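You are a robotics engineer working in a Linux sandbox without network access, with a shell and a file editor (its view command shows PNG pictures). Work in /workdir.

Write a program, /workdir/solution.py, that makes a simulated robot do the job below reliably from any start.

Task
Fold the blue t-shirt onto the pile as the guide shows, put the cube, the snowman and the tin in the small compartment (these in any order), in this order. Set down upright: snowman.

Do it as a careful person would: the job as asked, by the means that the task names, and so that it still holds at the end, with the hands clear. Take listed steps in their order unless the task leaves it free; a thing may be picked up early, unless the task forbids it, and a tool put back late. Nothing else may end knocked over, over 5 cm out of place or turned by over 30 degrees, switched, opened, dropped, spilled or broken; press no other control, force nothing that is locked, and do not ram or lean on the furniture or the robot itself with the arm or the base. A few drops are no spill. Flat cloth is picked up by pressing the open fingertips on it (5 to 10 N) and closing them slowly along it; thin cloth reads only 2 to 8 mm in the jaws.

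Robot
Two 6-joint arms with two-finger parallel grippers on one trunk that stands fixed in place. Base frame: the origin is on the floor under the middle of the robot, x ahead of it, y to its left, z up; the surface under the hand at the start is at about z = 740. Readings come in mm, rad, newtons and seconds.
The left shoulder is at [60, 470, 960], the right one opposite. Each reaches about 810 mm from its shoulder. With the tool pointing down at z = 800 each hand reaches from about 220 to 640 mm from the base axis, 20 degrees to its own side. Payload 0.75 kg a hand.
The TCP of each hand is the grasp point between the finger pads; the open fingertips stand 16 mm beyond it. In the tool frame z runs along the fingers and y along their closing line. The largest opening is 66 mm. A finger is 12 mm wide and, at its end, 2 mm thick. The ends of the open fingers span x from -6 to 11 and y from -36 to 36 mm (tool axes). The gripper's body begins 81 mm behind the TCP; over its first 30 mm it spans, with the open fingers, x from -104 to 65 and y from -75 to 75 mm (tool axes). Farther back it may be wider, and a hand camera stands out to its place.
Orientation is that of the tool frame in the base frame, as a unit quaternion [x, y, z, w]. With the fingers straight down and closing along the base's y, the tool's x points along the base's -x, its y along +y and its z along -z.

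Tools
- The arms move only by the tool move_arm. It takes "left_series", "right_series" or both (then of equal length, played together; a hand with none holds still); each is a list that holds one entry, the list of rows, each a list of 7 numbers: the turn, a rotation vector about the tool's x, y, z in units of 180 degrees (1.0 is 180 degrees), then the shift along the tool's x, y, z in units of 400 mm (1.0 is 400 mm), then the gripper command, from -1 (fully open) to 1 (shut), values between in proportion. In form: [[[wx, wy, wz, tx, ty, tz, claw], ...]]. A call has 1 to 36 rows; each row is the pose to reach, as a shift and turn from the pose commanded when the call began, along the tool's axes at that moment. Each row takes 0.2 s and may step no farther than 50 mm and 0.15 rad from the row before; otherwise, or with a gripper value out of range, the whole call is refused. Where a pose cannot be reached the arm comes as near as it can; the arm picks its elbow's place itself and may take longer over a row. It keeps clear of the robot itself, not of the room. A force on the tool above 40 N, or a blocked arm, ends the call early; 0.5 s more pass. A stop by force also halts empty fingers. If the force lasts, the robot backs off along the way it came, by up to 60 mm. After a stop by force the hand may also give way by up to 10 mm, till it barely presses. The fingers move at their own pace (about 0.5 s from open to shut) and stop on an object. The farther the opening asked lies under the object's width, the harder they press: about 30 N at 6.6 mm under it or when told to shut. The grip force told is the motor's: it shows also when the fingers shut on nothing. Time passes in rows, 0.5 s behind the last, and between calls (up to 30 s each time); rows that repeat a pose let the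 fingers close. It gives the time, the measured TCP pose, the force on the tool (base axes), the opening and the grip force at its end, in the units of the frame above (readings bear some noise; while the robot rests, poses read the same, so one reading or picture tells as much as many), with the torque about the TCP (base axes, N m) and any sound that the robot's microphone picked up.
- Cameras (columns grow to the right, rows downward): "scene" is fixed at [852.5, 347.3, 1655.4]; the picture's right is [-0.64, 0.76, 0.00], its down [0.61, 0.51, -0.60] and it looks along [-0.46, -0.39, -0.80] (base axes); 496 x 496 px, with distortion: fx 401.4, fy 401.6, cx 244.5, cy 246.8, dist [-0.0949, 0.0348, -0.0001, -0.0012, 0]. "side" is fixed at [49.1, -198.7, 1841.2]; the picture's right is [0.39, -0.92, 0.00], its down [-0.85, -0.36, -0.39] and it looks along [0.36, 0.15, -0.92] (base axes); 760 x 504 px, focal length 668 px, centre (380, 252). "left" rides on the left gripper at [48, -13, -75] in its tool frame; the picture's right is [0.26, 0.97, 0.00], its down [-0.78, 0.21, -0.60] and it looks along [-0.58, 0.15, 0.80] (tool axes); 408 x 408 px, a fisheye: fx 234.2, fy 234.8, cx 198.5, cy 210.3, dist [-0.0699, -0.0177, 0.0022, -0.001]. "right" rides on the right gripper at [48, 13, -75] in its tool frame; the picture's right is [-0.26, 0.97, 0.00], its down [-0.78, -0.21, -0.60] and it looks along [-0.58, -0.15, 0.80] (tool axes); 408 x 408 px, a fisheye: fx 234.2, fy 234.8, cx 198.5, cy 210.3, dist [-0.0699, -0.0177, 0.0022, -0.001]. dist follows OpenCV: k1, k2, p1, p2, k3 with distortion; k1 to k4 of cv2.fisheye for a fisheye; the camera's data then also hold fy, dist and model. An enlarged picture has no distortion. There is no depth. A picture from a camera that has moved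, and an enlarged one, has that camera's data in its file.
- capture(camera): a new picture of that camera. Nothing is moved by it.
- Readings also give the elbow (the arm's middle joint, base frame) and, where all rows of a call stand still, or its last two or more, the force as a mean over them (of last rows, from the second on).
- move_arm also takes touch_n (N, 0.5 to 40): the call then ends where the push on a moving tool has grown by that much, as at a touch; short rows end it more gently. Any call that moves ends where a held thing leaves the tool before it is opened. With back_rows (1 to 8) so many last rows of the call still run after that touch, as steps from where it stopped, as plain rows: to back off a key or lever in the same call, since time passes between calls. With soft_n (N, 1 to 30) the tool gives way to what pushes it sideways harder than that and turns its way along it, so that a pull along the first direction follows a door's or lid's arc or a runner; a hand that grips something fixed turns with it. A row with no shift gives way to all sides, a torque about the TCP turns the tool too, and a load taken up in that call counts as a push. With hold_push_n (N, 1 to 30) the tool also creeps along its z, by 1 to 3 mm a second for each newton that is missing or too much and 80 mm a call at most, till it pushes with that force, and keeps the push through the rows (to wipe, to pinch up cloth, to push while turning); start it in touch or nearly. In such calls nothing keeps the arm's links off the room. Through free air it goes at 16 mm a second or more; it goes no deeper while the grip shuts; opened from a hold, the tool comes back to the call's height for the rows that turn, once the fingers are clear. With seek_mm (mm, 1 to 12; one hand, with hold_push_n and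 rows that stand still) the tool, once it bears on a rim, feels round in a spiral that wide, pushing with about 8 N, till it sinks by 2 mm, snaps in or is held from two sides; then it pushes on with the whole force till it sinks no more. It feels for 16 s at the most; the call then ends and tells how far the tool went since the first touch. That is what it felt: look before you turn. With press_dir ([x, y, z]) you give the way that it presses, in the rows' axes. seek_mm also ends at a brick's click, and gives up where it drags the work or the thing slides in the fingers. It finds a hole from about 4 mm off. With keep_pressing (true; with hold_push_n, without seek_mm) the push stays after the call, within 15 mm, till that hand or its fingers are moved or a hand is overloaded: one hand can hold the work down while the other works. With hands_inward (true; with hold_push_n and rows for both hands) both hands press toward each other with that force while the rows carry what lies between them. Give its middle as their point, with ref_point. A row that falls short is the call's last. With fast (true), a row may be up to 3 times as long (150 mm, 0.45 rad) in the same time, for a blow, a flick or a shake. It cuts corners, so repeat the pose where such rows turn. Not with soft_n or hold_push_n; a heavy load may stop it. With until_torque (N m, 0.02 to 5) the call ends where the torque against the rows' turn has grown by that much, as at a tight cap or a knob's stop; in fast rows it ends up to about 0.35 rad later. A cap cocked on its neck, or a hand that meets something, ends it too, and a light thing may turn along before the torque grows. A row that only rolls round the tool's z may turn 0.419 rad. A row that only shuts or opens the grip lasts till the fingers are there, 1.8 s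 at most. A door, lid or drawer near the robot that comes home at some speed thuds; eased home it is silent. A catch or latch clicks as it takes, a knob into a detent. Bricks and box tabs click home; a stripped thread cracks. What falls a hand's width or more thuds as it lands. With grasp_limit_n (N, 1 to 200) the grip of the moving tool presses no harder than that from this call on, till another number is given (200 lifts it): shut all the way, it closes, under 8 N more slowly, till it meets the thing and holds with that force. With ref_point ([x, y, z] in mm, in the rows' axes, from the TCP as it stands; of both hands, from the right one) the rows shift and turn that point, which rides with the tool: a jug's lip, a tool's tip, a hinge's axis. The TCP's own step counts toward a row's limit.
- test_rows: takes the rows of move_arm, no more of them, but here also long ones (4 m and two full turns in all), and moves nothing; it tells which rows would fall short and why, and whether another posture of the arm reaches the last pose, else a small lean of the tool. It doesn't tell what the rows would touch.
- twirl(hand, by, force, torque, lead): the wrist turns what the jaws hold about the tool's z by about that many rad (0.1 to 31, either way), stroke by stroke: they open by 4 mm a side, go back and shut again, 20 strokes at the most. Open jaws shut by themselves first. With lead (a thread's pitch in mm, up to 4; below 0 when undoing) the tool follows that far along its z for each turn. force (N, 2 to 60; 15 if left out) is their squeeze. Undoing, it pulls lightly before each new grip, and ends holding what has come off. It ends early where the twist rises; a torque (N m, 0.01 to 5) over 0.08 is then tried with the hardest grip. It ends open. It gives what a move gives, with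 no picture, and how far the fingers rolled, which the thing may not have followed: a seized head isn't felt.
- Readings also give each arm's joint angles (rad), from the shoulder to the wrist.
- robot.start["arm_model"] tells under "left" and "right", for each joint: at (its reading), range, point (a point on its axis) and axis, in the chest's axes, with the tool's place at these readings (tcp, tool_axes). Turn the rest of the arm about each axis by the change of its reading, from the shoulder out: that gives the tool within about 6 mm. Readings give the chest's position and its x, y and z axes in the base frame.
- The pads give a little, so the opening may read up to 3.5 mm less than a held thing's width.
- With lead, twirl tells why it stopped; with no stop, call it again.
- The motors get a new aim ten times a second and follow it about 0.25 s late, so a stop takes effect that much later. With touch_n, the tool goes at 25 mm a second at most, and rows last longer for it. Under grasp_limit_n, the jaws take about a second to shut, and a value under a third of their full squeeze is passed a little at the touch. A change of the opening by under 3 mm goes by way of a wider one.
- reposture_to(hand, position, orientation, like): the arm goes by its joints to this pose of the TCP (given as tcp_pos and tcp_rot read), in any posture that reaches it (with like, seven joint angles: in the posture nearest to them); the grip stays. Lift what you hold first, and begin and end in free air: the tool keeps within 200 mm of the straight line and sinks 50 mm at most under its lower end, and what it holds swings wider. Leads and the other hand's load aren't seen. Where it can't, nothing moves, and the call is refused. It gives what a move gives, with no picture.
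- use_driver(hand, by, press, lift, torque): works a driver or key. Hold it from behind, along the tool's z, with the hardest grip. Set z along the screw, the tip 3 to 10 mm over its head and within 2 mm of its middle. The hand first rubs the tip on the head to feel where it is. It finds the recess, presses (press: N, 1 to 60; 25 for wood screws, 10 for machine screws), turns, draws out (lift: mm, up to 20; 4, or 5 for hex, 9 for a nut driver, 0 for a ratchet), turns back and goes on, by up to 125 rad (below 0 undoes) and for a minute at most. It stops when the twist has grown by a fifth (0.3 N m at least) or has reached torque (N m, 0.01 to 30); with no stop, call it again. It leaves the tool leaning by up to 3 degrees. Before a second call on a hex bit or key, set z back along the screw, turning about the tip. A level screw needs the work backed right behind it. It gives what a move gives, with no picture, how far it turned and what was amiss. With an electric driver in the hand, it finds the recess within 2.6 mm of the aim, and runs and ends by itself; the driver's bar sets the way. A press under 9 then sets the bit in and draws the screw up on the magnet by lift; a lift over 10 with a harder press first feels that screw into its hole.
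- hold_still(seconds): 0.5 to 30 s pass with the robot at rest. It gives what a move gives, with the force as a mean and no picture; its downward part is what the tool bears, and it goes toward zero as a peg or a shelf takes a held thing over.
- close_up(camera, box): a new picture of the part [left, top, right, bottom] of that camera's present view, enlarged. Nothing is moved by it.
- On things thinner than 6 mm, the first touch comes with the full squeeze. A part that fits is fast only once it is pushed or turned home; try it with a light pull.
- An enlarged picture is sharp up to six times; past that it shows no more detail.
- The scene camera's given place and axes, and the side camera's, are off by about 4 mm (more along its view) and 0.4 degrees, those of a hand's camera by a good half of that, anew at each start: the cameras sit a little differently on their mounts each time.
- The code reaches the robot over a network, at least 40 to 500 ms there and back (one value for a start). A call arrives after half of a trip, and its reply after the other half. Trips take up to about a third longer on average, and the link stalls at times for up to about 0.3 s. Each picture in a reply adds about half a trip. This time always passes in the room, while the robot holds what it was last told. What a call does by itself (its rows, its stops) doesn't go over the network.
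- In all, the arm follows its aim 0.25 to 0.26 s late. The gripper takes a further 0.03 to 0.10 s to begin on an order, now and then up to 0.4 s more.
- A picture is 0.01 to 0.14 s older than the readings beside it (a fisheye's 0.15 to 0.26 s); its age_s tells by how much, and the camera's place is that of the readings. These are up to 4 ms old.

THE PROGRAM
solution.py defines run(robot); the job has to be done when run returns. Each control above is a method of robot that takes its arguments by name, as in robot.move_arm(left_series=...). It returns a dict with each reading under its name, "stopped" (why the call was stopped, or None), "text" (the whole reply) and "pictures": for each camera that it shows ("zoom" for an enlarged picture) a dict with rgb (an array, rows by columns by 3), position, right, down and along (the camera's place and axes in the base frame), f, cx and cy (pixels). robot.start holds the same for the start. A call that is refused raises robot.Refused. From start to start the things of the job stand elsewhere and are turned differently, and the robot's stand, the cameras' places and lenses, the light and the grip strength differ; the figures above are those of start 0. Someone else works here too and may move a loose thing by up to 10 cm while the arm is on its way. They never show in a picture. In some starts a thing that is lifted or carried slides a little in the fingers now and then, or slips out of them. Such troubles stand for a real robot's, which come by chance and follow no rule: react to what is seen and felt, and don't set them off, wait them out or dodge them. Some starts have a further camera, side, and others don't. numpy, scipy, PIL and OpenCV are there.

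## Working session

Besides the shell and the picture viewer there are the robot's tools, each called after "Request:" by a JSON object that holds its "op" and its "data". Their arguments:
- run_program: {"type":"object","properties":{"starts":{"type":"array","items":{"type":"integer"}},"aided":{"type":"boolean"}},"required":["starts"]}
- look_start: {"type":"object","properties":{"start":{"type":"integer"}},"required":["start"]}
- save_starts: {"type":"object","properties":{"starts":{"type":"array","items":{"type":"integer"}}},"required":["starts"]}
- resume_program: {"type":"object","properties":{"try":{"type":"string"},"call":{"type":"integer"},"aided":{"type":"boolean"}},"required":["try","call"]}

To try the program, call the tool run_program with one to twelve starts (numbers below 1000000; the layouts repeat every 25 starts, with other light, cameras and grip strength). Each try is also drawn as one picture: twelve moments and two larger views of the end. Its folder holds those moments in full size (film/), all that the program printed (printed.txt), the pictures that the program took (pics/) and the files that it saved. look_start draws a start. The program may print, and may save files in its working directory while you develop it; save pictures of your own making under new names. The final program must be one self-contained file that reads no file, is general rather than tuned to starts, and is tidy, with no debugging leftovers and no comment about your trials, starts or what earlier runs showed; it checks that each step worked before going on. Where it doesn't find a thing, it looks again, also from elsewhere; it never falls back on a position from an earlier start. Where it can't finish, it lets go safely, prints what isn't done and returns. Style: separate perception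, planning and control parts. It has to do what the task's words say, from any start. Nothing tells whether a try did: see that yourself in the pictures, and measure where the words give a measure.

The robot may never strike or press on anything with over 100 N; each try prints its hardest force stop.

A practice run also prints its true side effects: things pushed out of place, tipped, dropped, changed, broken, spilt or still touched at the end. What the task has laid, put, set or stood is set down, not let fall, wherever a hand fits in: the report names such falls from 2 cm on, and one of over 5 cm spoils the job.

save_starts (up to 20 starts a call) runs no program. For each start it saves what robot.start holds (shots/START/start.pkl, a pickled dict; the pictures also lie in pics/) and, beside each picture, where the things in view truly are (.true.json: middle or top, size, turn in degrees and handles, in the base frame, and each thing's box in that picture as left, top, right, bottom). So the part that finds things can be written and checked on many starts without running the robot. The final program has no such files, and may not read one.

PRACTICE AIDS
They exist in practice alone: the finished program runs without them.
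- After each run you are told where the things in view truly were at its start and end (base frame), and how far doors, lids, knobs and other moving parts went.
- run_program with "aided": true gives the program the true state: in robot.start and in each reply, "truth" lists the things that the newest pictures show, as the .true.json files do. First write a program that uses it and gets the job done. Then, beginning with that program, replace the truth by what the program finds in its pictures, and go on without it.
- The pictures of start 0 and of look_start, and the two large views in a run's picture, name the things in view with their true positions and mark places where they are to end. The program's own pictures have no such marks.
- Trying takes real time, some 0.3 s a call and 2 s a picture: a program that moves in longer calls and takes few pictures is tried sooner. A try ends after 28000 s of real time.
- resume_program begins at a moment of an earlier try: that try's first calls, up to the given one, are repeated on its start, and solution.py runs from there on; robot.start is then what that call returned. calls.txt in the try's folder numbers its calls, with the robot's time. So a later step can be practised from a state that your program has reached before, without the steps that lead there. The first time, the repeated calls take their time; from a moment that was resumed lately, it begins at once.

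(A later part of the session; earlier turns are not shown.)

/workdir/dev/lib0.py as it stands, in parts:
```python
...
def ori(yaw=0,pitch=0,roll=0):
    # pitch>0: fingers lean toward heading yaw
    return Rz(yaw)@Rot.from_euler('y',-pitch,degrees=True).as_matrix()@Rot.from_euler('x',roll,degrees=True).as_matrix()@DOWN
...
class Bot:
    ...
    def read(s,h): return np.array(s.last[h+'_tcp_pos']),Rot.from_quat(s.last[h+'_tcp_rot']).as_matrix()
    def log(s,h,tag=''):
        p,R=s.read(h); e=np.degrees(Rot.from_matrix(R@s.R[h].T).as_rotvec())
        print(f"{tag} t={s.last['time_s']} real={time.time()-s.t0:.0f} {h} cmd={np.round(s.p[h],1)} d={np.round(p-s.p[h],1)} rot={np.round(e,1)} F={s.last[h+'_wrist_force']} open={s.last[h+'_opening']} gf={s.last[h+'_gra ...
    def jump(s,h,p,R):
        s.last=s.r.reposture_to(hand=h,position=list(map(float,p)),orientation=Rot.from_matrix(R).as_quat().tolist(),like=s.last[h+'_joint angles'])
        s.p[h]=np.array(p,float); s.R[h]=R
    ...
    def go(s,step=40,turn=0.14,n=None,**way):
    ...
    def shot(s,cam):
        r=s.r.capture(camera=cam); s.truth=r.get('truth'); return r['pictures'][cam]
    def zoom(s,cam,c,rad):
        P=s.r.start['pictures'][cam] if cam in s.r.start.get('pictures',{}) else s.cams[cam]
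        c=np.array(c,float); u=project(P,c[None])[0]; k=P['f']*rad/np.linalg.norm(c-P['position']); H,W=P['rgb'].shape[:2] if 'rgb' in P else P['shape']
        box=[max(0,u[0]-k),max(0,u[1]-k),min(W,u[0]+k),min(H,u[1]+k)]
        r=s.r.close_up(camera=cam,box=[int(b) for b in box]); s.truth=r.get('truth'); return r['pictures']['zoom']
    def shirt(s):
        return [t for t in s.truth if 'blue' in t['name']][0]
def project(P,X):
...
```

```bash
cd /workdir; d=$(ls -d runs/* | tail -1); cat $d/printed.txt; ls $d/pics
```

```text
 t=1.5 real=1 left cmd=[330. 330. 950.] d=[-1.5 -1.4 -5.6] rot=[ 0.7  1.3 -0.1] F=[3.6, -3.1, -0.2] open=65.9 gf=0.1 
 t=2.5 real=2 right cmd=[ 380. -100.  950.] d=[-3.6 -3.9 -8.2] rot=[-1.3  1.3 -0.3] F=[-4.8, -5.3, -0.8] open=65.9 gf=0.1 
pic t=2.5 real=3 right cmd=[ 380. -100.  950.] d=[-3.6 -3.9 -8.2] rot=[-1.3  1.3 -0.3] F=[-4.8, -5.3, -0.8] open=65.9 gf=0.1 
 t=4.9 real=5 right cmd=[430. -15. 900.] d=[  0.4  -4.2 -10.3] rot=[-1.   0.8 -0.7] F=[-5.2, -7.1, 0.4] open=65.9 gf=0.1 
 t=6.2 real=7 right cmd=[430. -15. 790.] d=[ 0.4 -2.2 -4.8] rot=[-0.6  0.3 -0.3] F=[1.3, 0.8, 1.2] open=65.9 gf=0.1 
 t=7.0 real=13 right cmd=[430. -15. 770.] d=[-0.4 -2.7 -5.8] rot=[-0.8  0.5 -0.1] F=[0.6, 0.0, 1.2] open=65.9 gf=0.0 
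 t=7.8 real=18 right cmd=[430. -15. 760.] d=[ 0.1 -2.1 -0.5] rot=[-0.5  0.2 -0.1] F=[-0.5, -1.4, 7.7] open=65.9 gf=0.0 
 t=8.6 real=24 right cmd=[430. -15. 755.] d=[ 0.1 -2.1  4. ] rot=[-0.5  0.2 -0.1] F=[-6.2, -7.6, 13.2] open=65.9 gf=0.1 
 t=9.5 real=30 right cmd=[430. -15. 750.] d=[ 1.  -0.2  8.8] rot=[-0.1  0.1  0. ] F=[-5.4, -7.3, 17.1] open=65.9 gf=0.1 
 t=10.3 real=35 right cmd=[430. -15. 745.] d=[ 1.7  1.4 13.6] rot=[ 0.4 -0.  -0.1] F=[-4.2, -6.3, 19.8] open=65.9 gf=0.1 
 t=13.1 real=60 right cmd=[430. -15. 745.] d=[-6.1 12.8 15. ] rot=[ 1.4 -0.3  0.9] F=[-6.3, -4.6, 18.0] open=7.6 gf=20.8 
 t=15.1 real=83 right cmd=[400. -50. 900.] d=[ -1.4  -1.7 -21.4] rot=[-1.7  1.4  0.2] F=[6.1, 7.7, -0.9] open=6.8 gf=19.0 
{'name': 'blue baby t-shirt', 'centre': [418.0, -18.0, 821.0], 'corners': [[349.0, 30.0, 749.0], [453.0, -96.0, 839.0], [511.0, -19.0, 752.0], [387.0, 101.0, 742.0]], 'top_z': 914.0, 'own_corners': [[412.0, -41.0, 792.0], [404.0, -6.0, 838.0], [374.0, -48.0, 741.0], [469.0, -25.0, 741.0]], 'lies_open': 0.22, 'neck': [421.0, 82.0, 745.0]}
SHORT ['right hand out of reach, approached as far as the arm can: row 8 (row 8: the arm is stretched; short by 6.0 mm and 0.0 rad)']
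 t=17.6 real=110 right cmd=[ 350.  -50. 1150.] d=[ 15.9  -1.4 -87.6] rot=[-1.6  1.1  0.2] F=[-0.1, -1.6, -1.1] open=6.8 gf=18.4 
{'name': 'blue baby t-shirt', 'centre': [382.0, -31.0, 998.0], 'corners': [[328.0, 7.0, 947.0], [343.0, -90.0, 1024.0], [420.0, -117.0, 961.0], [386.0, 68.0, 914.0]], 'top_z': 1097.0, 'own_corners': [[392.0, -51.0, 977.0], [375.0, -13.0, 1017.0], [395.0, -71.0, 896.0], [419.0, -90.0, 897.0]], 'lies_open': 0.15, 'neck': [372.0, 47.0, 913.0]}
 t=17.6 real=112 right cmd=[ 350.  -50. 1150.] d=[ 15.9  -1.4 -87.6] rot=[-1.6  1.1  0.2] F=[-0.1, -1.6, -1.1] open=6.8 gf=18.4 
{'left': ([330.0, 330.0, 950.0], [0.0, 1.0, 0.0, 0.0], 66.0), 'right': ([350.0, -50.0, 1150.0], [-0.5, 0.86603, 0.0, 0.0], np.float64(0.0))}
000_left.json
000_left.png
000_right.json
000_right.png
000_scene.json
000_scene.png
000_side.json
000_side.png
003_zoom.json
003_zoom.png
005_right.json
005_right.png
016_zoom.json
016_zoom.png
018_zoom.json
018_zoom.png
```

```bash
cd /workdir; cat > dev/mont.py <<'E'
import sys,cv2,glob,numpy as np,os
# usage: mont.py out cell cols files...
out,cell,cols=sys.argv[1],int(sys.argv[2]),int(sys.argv[3]); ims=[]
for f in sys.argv[4:]:
    im=cv2.imread(f); k=cell/max(im.shape[:2]); im=cv2.resize(im,None,fx=k,fy=k,interpolation=cv2.INTER_AREA if k<1 else cv2.INTER_CUBIC)
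    c=np.zeros((cell,cell,3),np.uint8); c[:im.shape[0],:im.shape[1]]=im[:cell,:cell]
    p=f.split('/'); tag=(p[1].split('start')[-1]+':' if p[0]=='runs' else '')+os.path.basename(f)[:-4]
    cv2.putText(c,tag,(4,14),0,0.45,(0,255,255),1); ims.append(c)
while len(ims)%cols: ims.append(np.zeros_like(ims[0]))
cv2.imwrite(out,np.vstack([np.hstack(ims[i:i+cols]) for i in range(0,len(ims),cols)]))
E
python3 dev/mont.py tmp/m.png 500 2 runs/004_start0/pics/{003_zoom,005_right,016_zoom,018_zoom}.png
```

```text
(no output)
```

View /workdir/tmp/m.png

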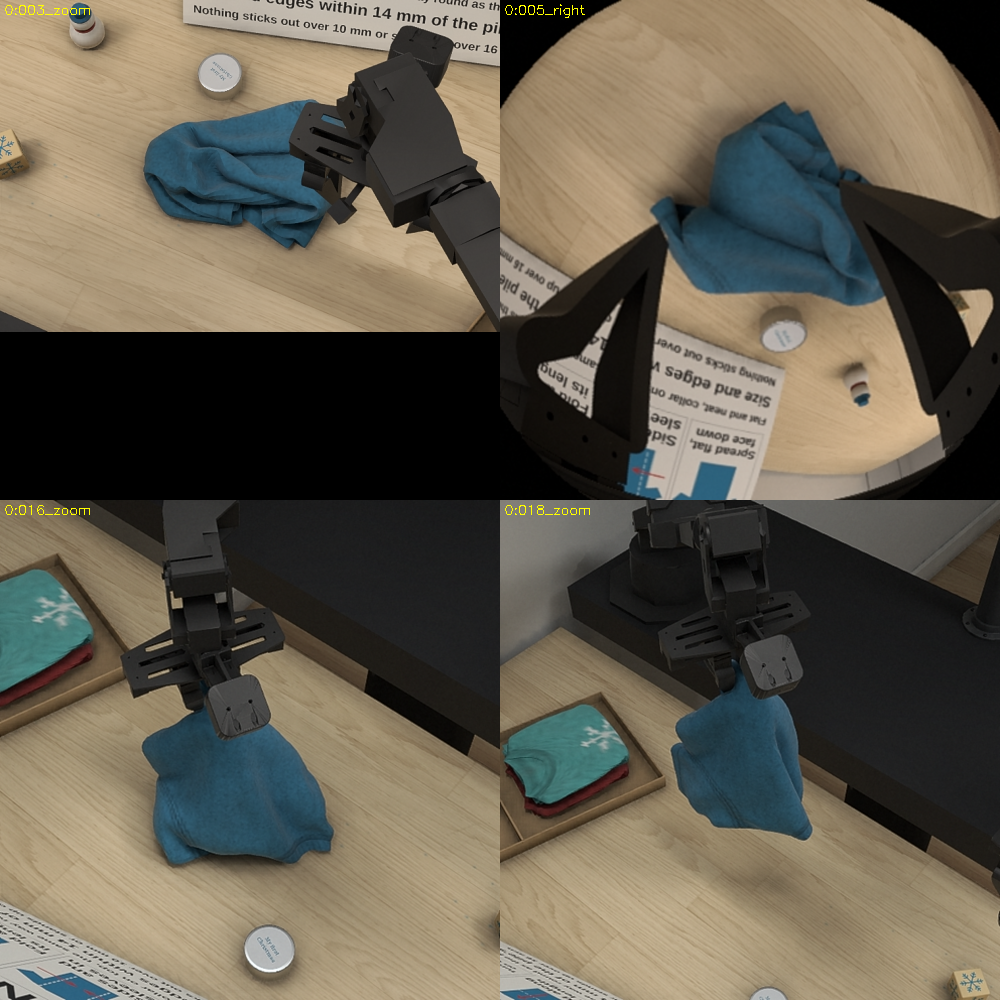

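```bash
cd /workdir
cat > dev/e2.py <<'E'
def run(robot):
    b=Bot(robot); D=[]
    b.truth=robot.start['truth']; c=b.shirt()['centre']
    b.jump('left',[200,800,1000],ori(40)); b.jump('right',[330,-470,1050],ori(0))
    Z=[]
    for cam in ('scene','side'):
        try:
            Z.append(b.zoom(cam,c,130))
            for x in (350,600):
                for y in (-200,50,300):
                    Z.append(b.zoom(cam,[x,y,740],170)); Z[-1]['cam']=cam
        except Exception as e: print(e)
    rng=np.random.default_rng(1)
    for h,sg in (('left',1),('right',-1)):
        for k in range(22):
            for _ in range(100):
                p=np.array([rng.uniform(300,520),sg*rng.uniform(-60,330),rng.uniform(860,930)])
                az=np.degrees(np.arctan2(p[1]-sg*470,p[0]-60)); R=ori(az+rng.uniform(-70,70),rng.choice([0,0,rng.uniform(-10,35)]))
                if np.linalg.norm(p-200*R[:,2]-[60,sg*470,960])<580: break
            if k==0: b.jump(h,p+[0,0,60],R)
            b.go(**{h:(p,R)},step=45)
            P=b.shot(h)
            D.append(dict(h=h,cmd=(p,R),read=b.read(h),q=b.last[h+'_joint angles'],F=b.last[h+'_wrist_force'],P=P))
        b.log(h)
        if h=='left': b.jump('left',[200,800,1000],ori(40))
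    pickle.dump(dict(D=D,Z=Z,truth=robot.start['truth'],model=robot.start['arm_model']),open('cal.pkl','wb'))
E
cat dev/lib0.py dev/e2.py > solution.py
```

```text
(no output)
```

Request:
{"op": "run_program", "data": {"starts": [3,6,16,21], "aided": true}}

```text
start 3: the program ran to its end; ended at 119 s after 107 calls; force stops 0; side effects: none; picture: runs/005_start3/film.png
truly, at the start (base frame, mm): blue baby t-shirt middle [404.0, -33.0, 760.0], its own corners (two of the hem, then the upper outer ends) [[361.0, -9.0, 741.0], [392.0, -15.0, 742.0], [343.0, 1.0, 743.0], [432.0, -88.0, 741.0]], the middle of its top edge [414.0, 36.0, 742.0], 28% lying open; cube middle [403.0, 265.0, 758.0], turned 93.0 degrees; small compartment top [555.0, -360.0, 744.0], turned -85.0 degrees; snowman middle [402.0, 355.0, 771.0], turned 91.0 degrees; tin middle [314.0, 231.0, 752.0], turned 147.0 degrees; folded teal baby t-shirt middle [393.0, -378.0, 774.0], turned -84.0 degrees; folded red baby t-shirt middle [403.0, -371.0, 754.0], turned -87.0 degrees; brown gift hamper middle [441.0, -369.0, 752.0], turned -85.0 degrees; folding guide middle [758.0, -106.0, 873.0], turned -98.0 degrees
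truly, at the end (base frame, mm): blue baby t-shirt middle [404.0, -33.0, 760.0], its own corners (two of the hem, then the upper outer ends) [[361.0, -9.0, 741.0], [392.0, -15.0, 742.0], [343.0, 1.0, 743.0], [432.0, -88.0, 741.0]], the middle of its top edge [414.0, 36.0, 742.0], 28% lying open; cube middle [403.0, 265.0, 758.0], turned 93.0 degrees; small compartment top [555.0, -360.0, 744.0], turned -85.0 degrees; snowman middle [402.0, 355.0, 771.0], turned 91.0 degrees; tin middle [314.0, 231.0, 752.0], turned 147.0 degrees; folded teal baby t-shirt middle [393.0, -378.0, 774.0], turned -84.0 degrees; folded red baby t-shirt middle [403.0, -371.0, 754.0], turned -87.0 degrees; brown gift hamper middle [441.0, -369.0, 752.0], turned -85.0 degrees; folding guide middle [758.0, -106.0, 873.0], turned -98.0 degrees
 t=63.0 real=91 left cmd=[484.7 223.3 885.6] d=[-6.7  3.2 -8.1] rot=[0.8 1.4 0.2] F=[-5.6, 3.5, -0.1] open=65.9 gf=0.0 
 t=119.0 real=165 right cmd=[329.1 -90.8 883.7] d=[  0.4  -4.3 -11.6] rot=[-1.4  0.8 -0.8] F=[2.2, 3.3, -0.1] open=65.9 gf=0.0

start 6: the program ran to its end; ended at 118 s after 107 calls; force stops 0; side effects: none; picture: runs/005_start6/film.png
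truly, at the start (base frame, mm): blue baby t-shirt middle [514.0, -40.0, 760.0], its own corners (two of the hem, then the upper outer ends) [[465.0, -35.0, 741.0], [496.0, -28.0, 742.0], [445.0, -32.0, 743.0], [560.0, -81.0, 741.0]], the middle of its top edge [498.0, 28.0, 742.0], 28% lying open; cube middle [564.0, 110.0, 758.0], turned 4.0 degrees; small compartment top [580.0, -464.0, 744.0], turned -86.0 degrees; snowman middle [416.0, 139.0, 771.0], turned -87.0 degrees; tin middle [500.0, 186.0, 752.0], turned -116.0 degrees; folded teal baby t-shirt middle [418.0, -481.0, 774.0], turned -85.0 degrees; folded red baby t-shirt middle [428.0, -474.0, 754.0], turned -87.0 degrees; brown gift hamper middle [466.0, -473.0, 752.0], turned -86.0 degrees
truly, at the end (base frame, mm): blue baby t-shirt middle [514.0, -40.0, 760.0], its own corners (two of the hem, then the upper outer ends) [[465.0, -35.0, 741.0], [496.0, -28.0, 742.0], [445.0, -32.0, 743.0], [560.0, -81.0, 741.0]], the middle of its top edge [498.0, 28.0, 742.0], 28% lying open; cube middle [564.0, 110.0, 758.0], turned 4.0 degrees; small compartment top [580.0, -464.0, 744.0], turned -86.0 degrees; snowman middle [416.0, 139.0, 771.0], turned -87.0 degrees; tin middle [500.0, 186.0, 752.0], turned -116.0 degrees; folded red baby t-shirt middle [428.0, -474.0, 754.0], turned -87.0 degrees; folded teal baby t-shirt middle [418.0, -481.0, 774.0], turned -85.0 degrees; brown gift hamper middle [466.0, -473.0, 752.0], turned -86.0 degrees
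 t=62.4 real=95 left cmd=[484.7 223.3 885.6] d=[-4.   4.1 -9. ] rot=[0.7 1.1 0.2] F=[-6.2, 3.8, -0.5] open=65.9 gf=0.1 
 t=117.4 real=170 right cmd=[329.1 -90.8 883.7] d=[ -1.5  -4.3 -14.9] rot=[-1.6  1.2 -0.8] F=[3.9, 5.0, -2.0] open=65.9 gf=0.0

start 16: the program ran to its end; ended at 130 s after 107 calls; force stops 0; side effects: none; picture: runs/005_start16/film.png
truly, at the start (base frame, mm): blue baby t-shirt middle [493.0, -101.0, 760.0], its own corners (two of the hem, then the upper outer ends) [[447.0, -83.0, 741.0], [479.0, -84.0, 742.0], [429.0, -75.0, 743.0], [527.0, -152.0, 741.0]], the middle of its top edge [495.0, -31.0, 742.0], 28% lying open; cube middle [282.0, 168.0, 758.0], turned -54.0 degrees; small compartment top [583.0, -357.0, 744.0], turned -80.0 degrees; snowman middle [314.0, 95.0, 771.0], turned 157.0 degrees; tin middle [318.0, -21.0, 752.0], turned 170.0 degrees; folded teal baby t-shirt middle [424.0, -391.0, 774.0], turned -79.0 degrees; folded red baby t-shirt middle [433.0, -379.0, 754.0], turned -81.0 degrees; brown gift hamper middle [471.0, -377.0, 752.0], turned -80.0 degrees
truly, at the end (base frame, mm): blue baby t-shirt middle [493.0, -101.0, 760.0], its own corners (two of the hem, then the upper outer ends) [[447.0, -83.0, 741.0], [479.0, -84.0, 742.0], [429.0, -75.0, 743.0], [527.0, -152.0, 741.0]], the middle of its top edge [495.0, -31.0, 742.0], 28% lying open; cube middle [282.0, 168.0, 758.0], turned -54.0 degrees; small compartment top [583.0, -357.0, 744.0], turned -80.0 degrees; snowman middle [314.0, 95.0, 771.0], turned 157.0 degrees; tin middle [318.0, -21.0, 752.0], turned 170.0 degrees; folded teal baby t-shirt middle [424.0, -391.0, 774.0], turned -79.0 degrees; folded red baby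 t-shirt middle [433.0, -379.0, 754.0], turned -81.0 degrees; brown gift hamper middle [471.0, -377.0, 752.0], turned -80.0 degrees
 t=68.8 real=96 left cmd=[484.7 223.3 885.6] d=[-4.   3.3 -6.6] rot=[0.7 1.  0.4] F=[-4.2, 1.8, -0.4] open=65.9 gf=0.1 
 t=129.2 real=173 right cmd=[329.1 -90.8 883.7] d=[ -0.4  -4.1 -13.7] rot=[-1.5  1.1 -0.6] F=[4.3, 6.2, -1.6] open=65.9 gf=0.0

start 21: the program ran to its end; ended at 101 s after 107 calls; force stops 0; side effects: none; picture: runs/005_start21/film.png
truly, at the start (base frame, mm): blue baby t-shirt middle [389.0, -43.0, 760.0], its own corners (two of the hem, then the upper outer ends) [[340.0, -39.0, 741.0], [371.0, -31.0, 742.0], [320.0, -37.0, 743.0], [437.0, -82.0, 741.0]], the middle of its top edge [371.0, 24.0, 742.0], 28% lying open; cube middle [561.0, 304.0, 758.0], turned -175.0 degrees; small compartment top [620.0, -287.0, 744.0], turned -69.0 degrees; snowman middle [325.0, 228.0, 771.0], turned 10.0 degrees; tin middle [344.0, 148.0, 752.0], turned 173.0 degrees; folded teal baby t-shirt middle [471.0, -350.0, 774.0], turned -68.0 degrees; folded red baby t-shirt middle [477.0, -338.0, 754.0], turned -70.0 degrees; brown gift hamper middle [514.0, -328.0, 752.0], turned -69.0 degrees
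truly, at the end (base frame, mm): blue baby t-shirt middle [389.0, -43.0, 760.0], its own corners (two of the hem, then the upper outer ends) [[340.0, -39.0, 741.0], [371.0, -31.0, 742.0], [320.0, -37.0, 743.0], [437.0, -82.0, 741.0]], the middle of its top edge [371.0, 24.0, 742.0], 28% lying open; cube middle [561.0, 304.0, 758.0], turned -175.0 degrees; small compartment top [620.0, -287.0, 744.0], turned -69.0 degrees; snowman middle [266.0, 186.0, 771.0], turned 19.0 degrees; tin middle [344.0, 148.0, 752.0], turned 173.0 degrees; folded teal baby t-shirt middle [471.0, -350.0, 774.0], turned -68.0 degrees; folded red baby t-shirt middle [477.0, -338.0, 754.0], turned -70.0 degrees; brown gift hamper middle [514.0, -328.0, 752.0], turned -69.0 degrees
 t=53.1 real=83 left cmd=[484.7 223.3 885.6] d=[-4.5  3.7 -9. ] rot=[0.8 1.2 0. ] F=[-5.3, 4.7, -0.4] open=65.9 gf=0.0 
 t=101.3 real=153 right cmd=[329.1 -90.8 883.7] d=[ -0.6  -3.2 -13.9] rot=[-1.6  1.1 -0.5] F=[5.1, 5.9, -0.8] open=65.9 gf=0.1
```

```bash
cd /workdir; for d in $(ls -d runs/* | tail -4); do echo $d; ls -la --time-style=full-iso $d | grep -E "pkl|printed"; done; df -h . | tail -1
```

```text
runs/005_start16
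-rw-r--r-- 1 agent agent 35231495 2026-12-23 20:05:41.235729418 +0000 cal.pkl
-rw-r--r-- 1 agent agent      248 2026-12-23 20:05:41.211729417 +0000 printed.txt
runs/005_start21
-rw-r--r-- 1 agent agent 35231495 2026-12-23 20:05:19.055728607 +0000 cal.pkl
-rw-r--r-- 1 agent agent      248 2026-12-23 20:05:19.011728606 +0000 printed.txt
runs/005_start3
-rw-r--r-- 1 agent agent 35231640 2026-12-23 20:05:32.919729114 +0000 cal.pkl
-rw-r--r-- 1 agent agent      248 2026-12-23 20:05:32.895729113 +0000 printed.txt
runs/005_start6
-rw-r--r-- 1 agent agent 35231495 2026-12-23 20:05:36.031729228 +0000 cal.pkl
-rw-r--r-- 1 agent agent      248 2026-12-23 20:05:36.007729227 +0000 printed.txt
/dev/vda        252G  1.7G   80G   3% /
```

```bash
cd /workdir; python3 dev/mont.py tmp/m.png 560 3 runs/005_start{3,6,16}/pics/003_zoom.png runs/005_start{3,6,21}/pics/010_zoom.png
```

```text
[ WARN:0@0.038] global loadsave.cpp:275 findDecoder imread_('runs/005_start16/pics/003_zoom.png'): can't open/read file: check file path/integrity
Traceback (most recent call last):
  File "/workdir/dev/mont.py", line 5, in <module>
    im=cv2.imread(f); k=cell/max(im.shape[:2]); im=cv2.resize(im,None,fx=k,fy=k,interpolation=cv2.INTER_AREA if k<1 else cv2.INTER_CUBIC)
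                                 ^^^^^^^^
AttributeError: 'NoneType' object has no attribute 'shape'
```

View /workdir/tmp/m.png

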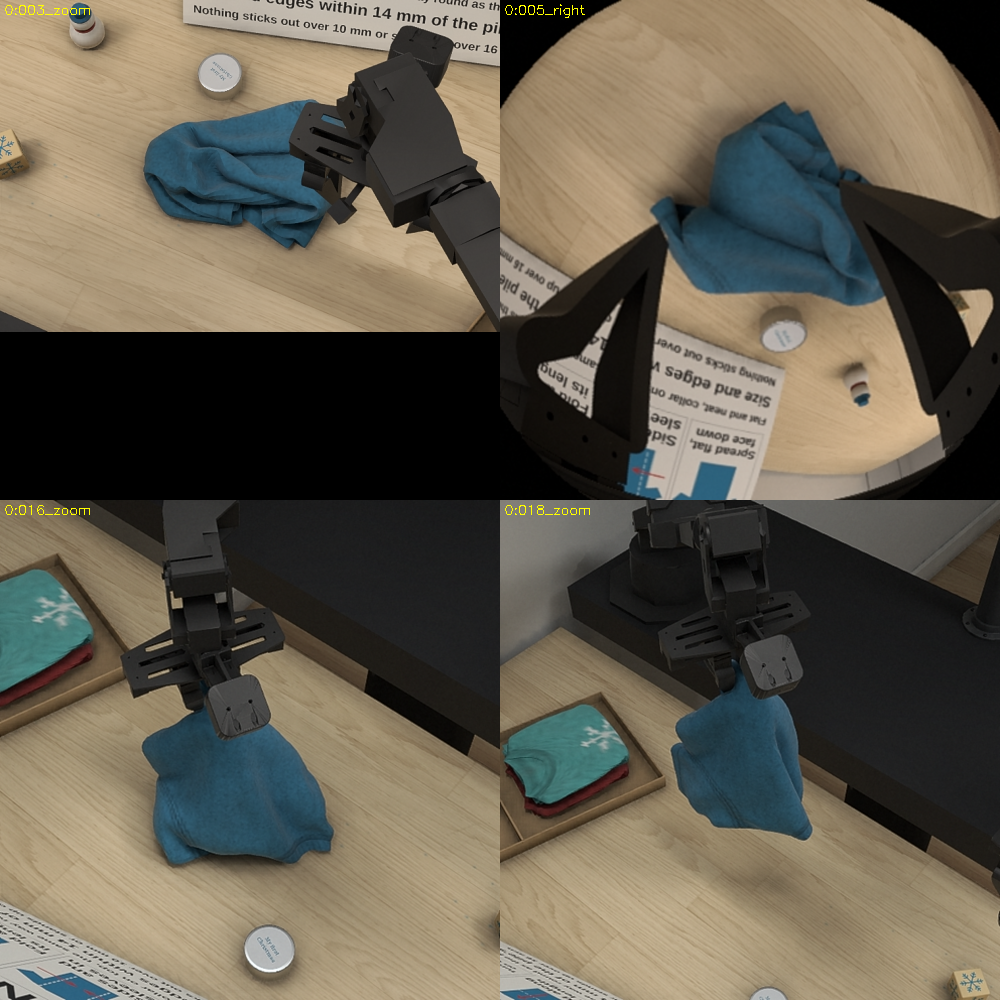

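```bash
cd /workdir; cat > dev/v1.py <<'E'
exec(open('dev/lib0.py').read())
ims=[]
for s,k in ((3,0),(6,0),(16,0),(3,7),(16,7),(21,7)):
    d=pickle.load(open(f'runs/005_start{s}/cal.pkl','rb')); P=d['Z'][k]; t=[t for t in d['truth'] if 'blue' in t['name']][0]
    im=P['rgb'].copy(); im=np.clip(im*1.5,0,255).astype(np.uint8)
    for n,X in zip(['h1','h2','s1','s2','n'],t['own_corners']+[t['neck']]):
        u=project(P,np.array(X)).astype(int); cv2.circle(im,tuple(map(int,u)),3,(255,0,0),-1); cv2.putText(im,n,(int(u[0])+4,int(u[1])),0,0.5,(255,255,0),1)
    w=im.shape[1]; o=(w-496)//2; ims.append(im[:496,o:o+496])
cv2.imwrite('tmp/m.png',np.vstack([np.hstack(ims[:3]),np.hstack(ims[3:])])[...,::-1])
E
python3 dev/v1.py
```

```text
(no output)
```

View /workdir/tmp/m.png

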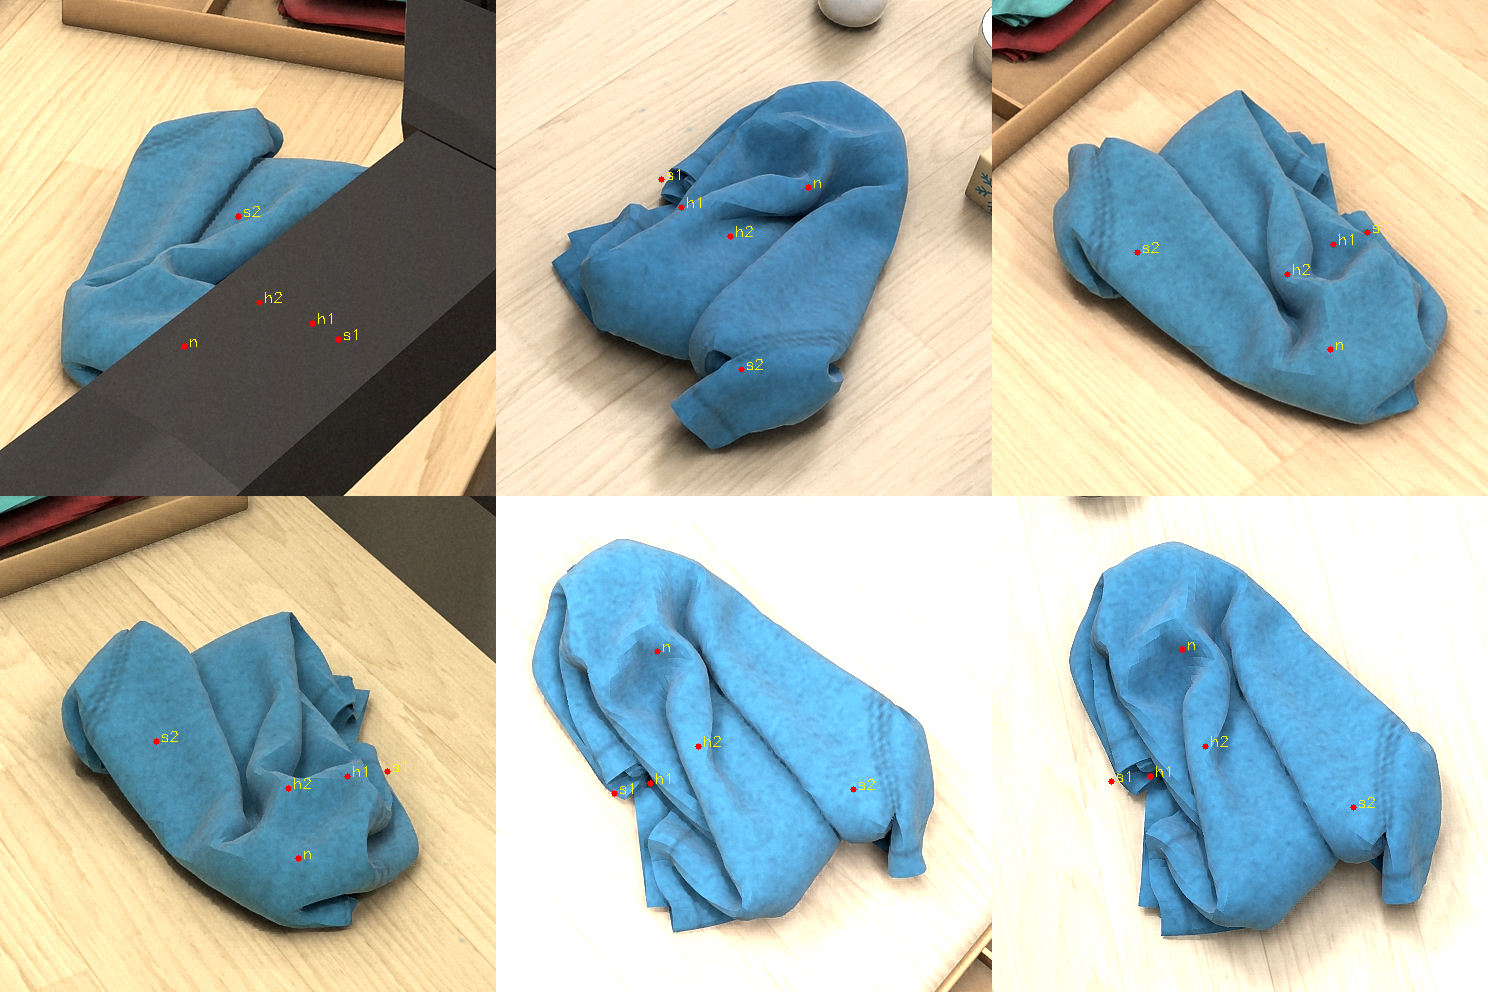

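```bash
cd /workdir; cat > dev/reg0.py <<'E'
exec(open('dev/lib0.py').read())
import sys
def ortho(P,x0,x1,y0,y1,res,z=740):
    xs=np.arange(x1,x0,-res); ys=np.arange(y1,y0,-res); X,Y=np.meshgrid(xs,ys,indexing='ij')
    W=np.stack([X,Y,np.full_like(X,z)],-1).astype(float); u=project(P,W).astype(np.float32)
    H,Wd=P['rgb'].shape[:2]; ok=(u[...,0]>1)&(u[...,0]<Wd-2)&(u[...,1]>1)&(u[...,1]<H-2)&(((W-P['position'])@P['along'])>10)
    return cv2.remap(P['rgb'],u[...,0],u[...,1],cv2.INTER_LINEAR),ok
if __name__=='__main__':
    d=pickle.load(open('runs/005_start6/cal.pkl','rb'))
    B=(150,800,-400,500,1.0)
    M=np.zeros((650,900,3),np.uint8)
    for P in d['Z'][1:7]:
        im,ok=ortho(P,*B); M[ok]=im[ok]
    outs=[M]
    for k in (3,8,30):
        im,ok=ortho(d['D'][k]['P'],*B); im[~ok]=0; outs.append(im)
    def hp(im):
        g=np.log(cv2.cvtColor(im,cv2.COLOR_RGB2GRAY).astype(np.float32)+5); g=cv2.GaussianBlur(g,(0,0),0.8)-cv2.GaussianBlur(g,(0,0),6); return cv2.cvtColor(np.clip(128+g*2000,0,255).astype(np.uint8),cv2.COLOR_GRAY2RGB)
    cv2.imwrite('tmp/m.png',np.vstack([np.hstack([outs[0],hp(outs[0])]),np.hstack([hp(outs[1]),hp(outs[3])])])[...,::-1])
E
python3 dev/reg0.py
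```

```text
(no output)
```

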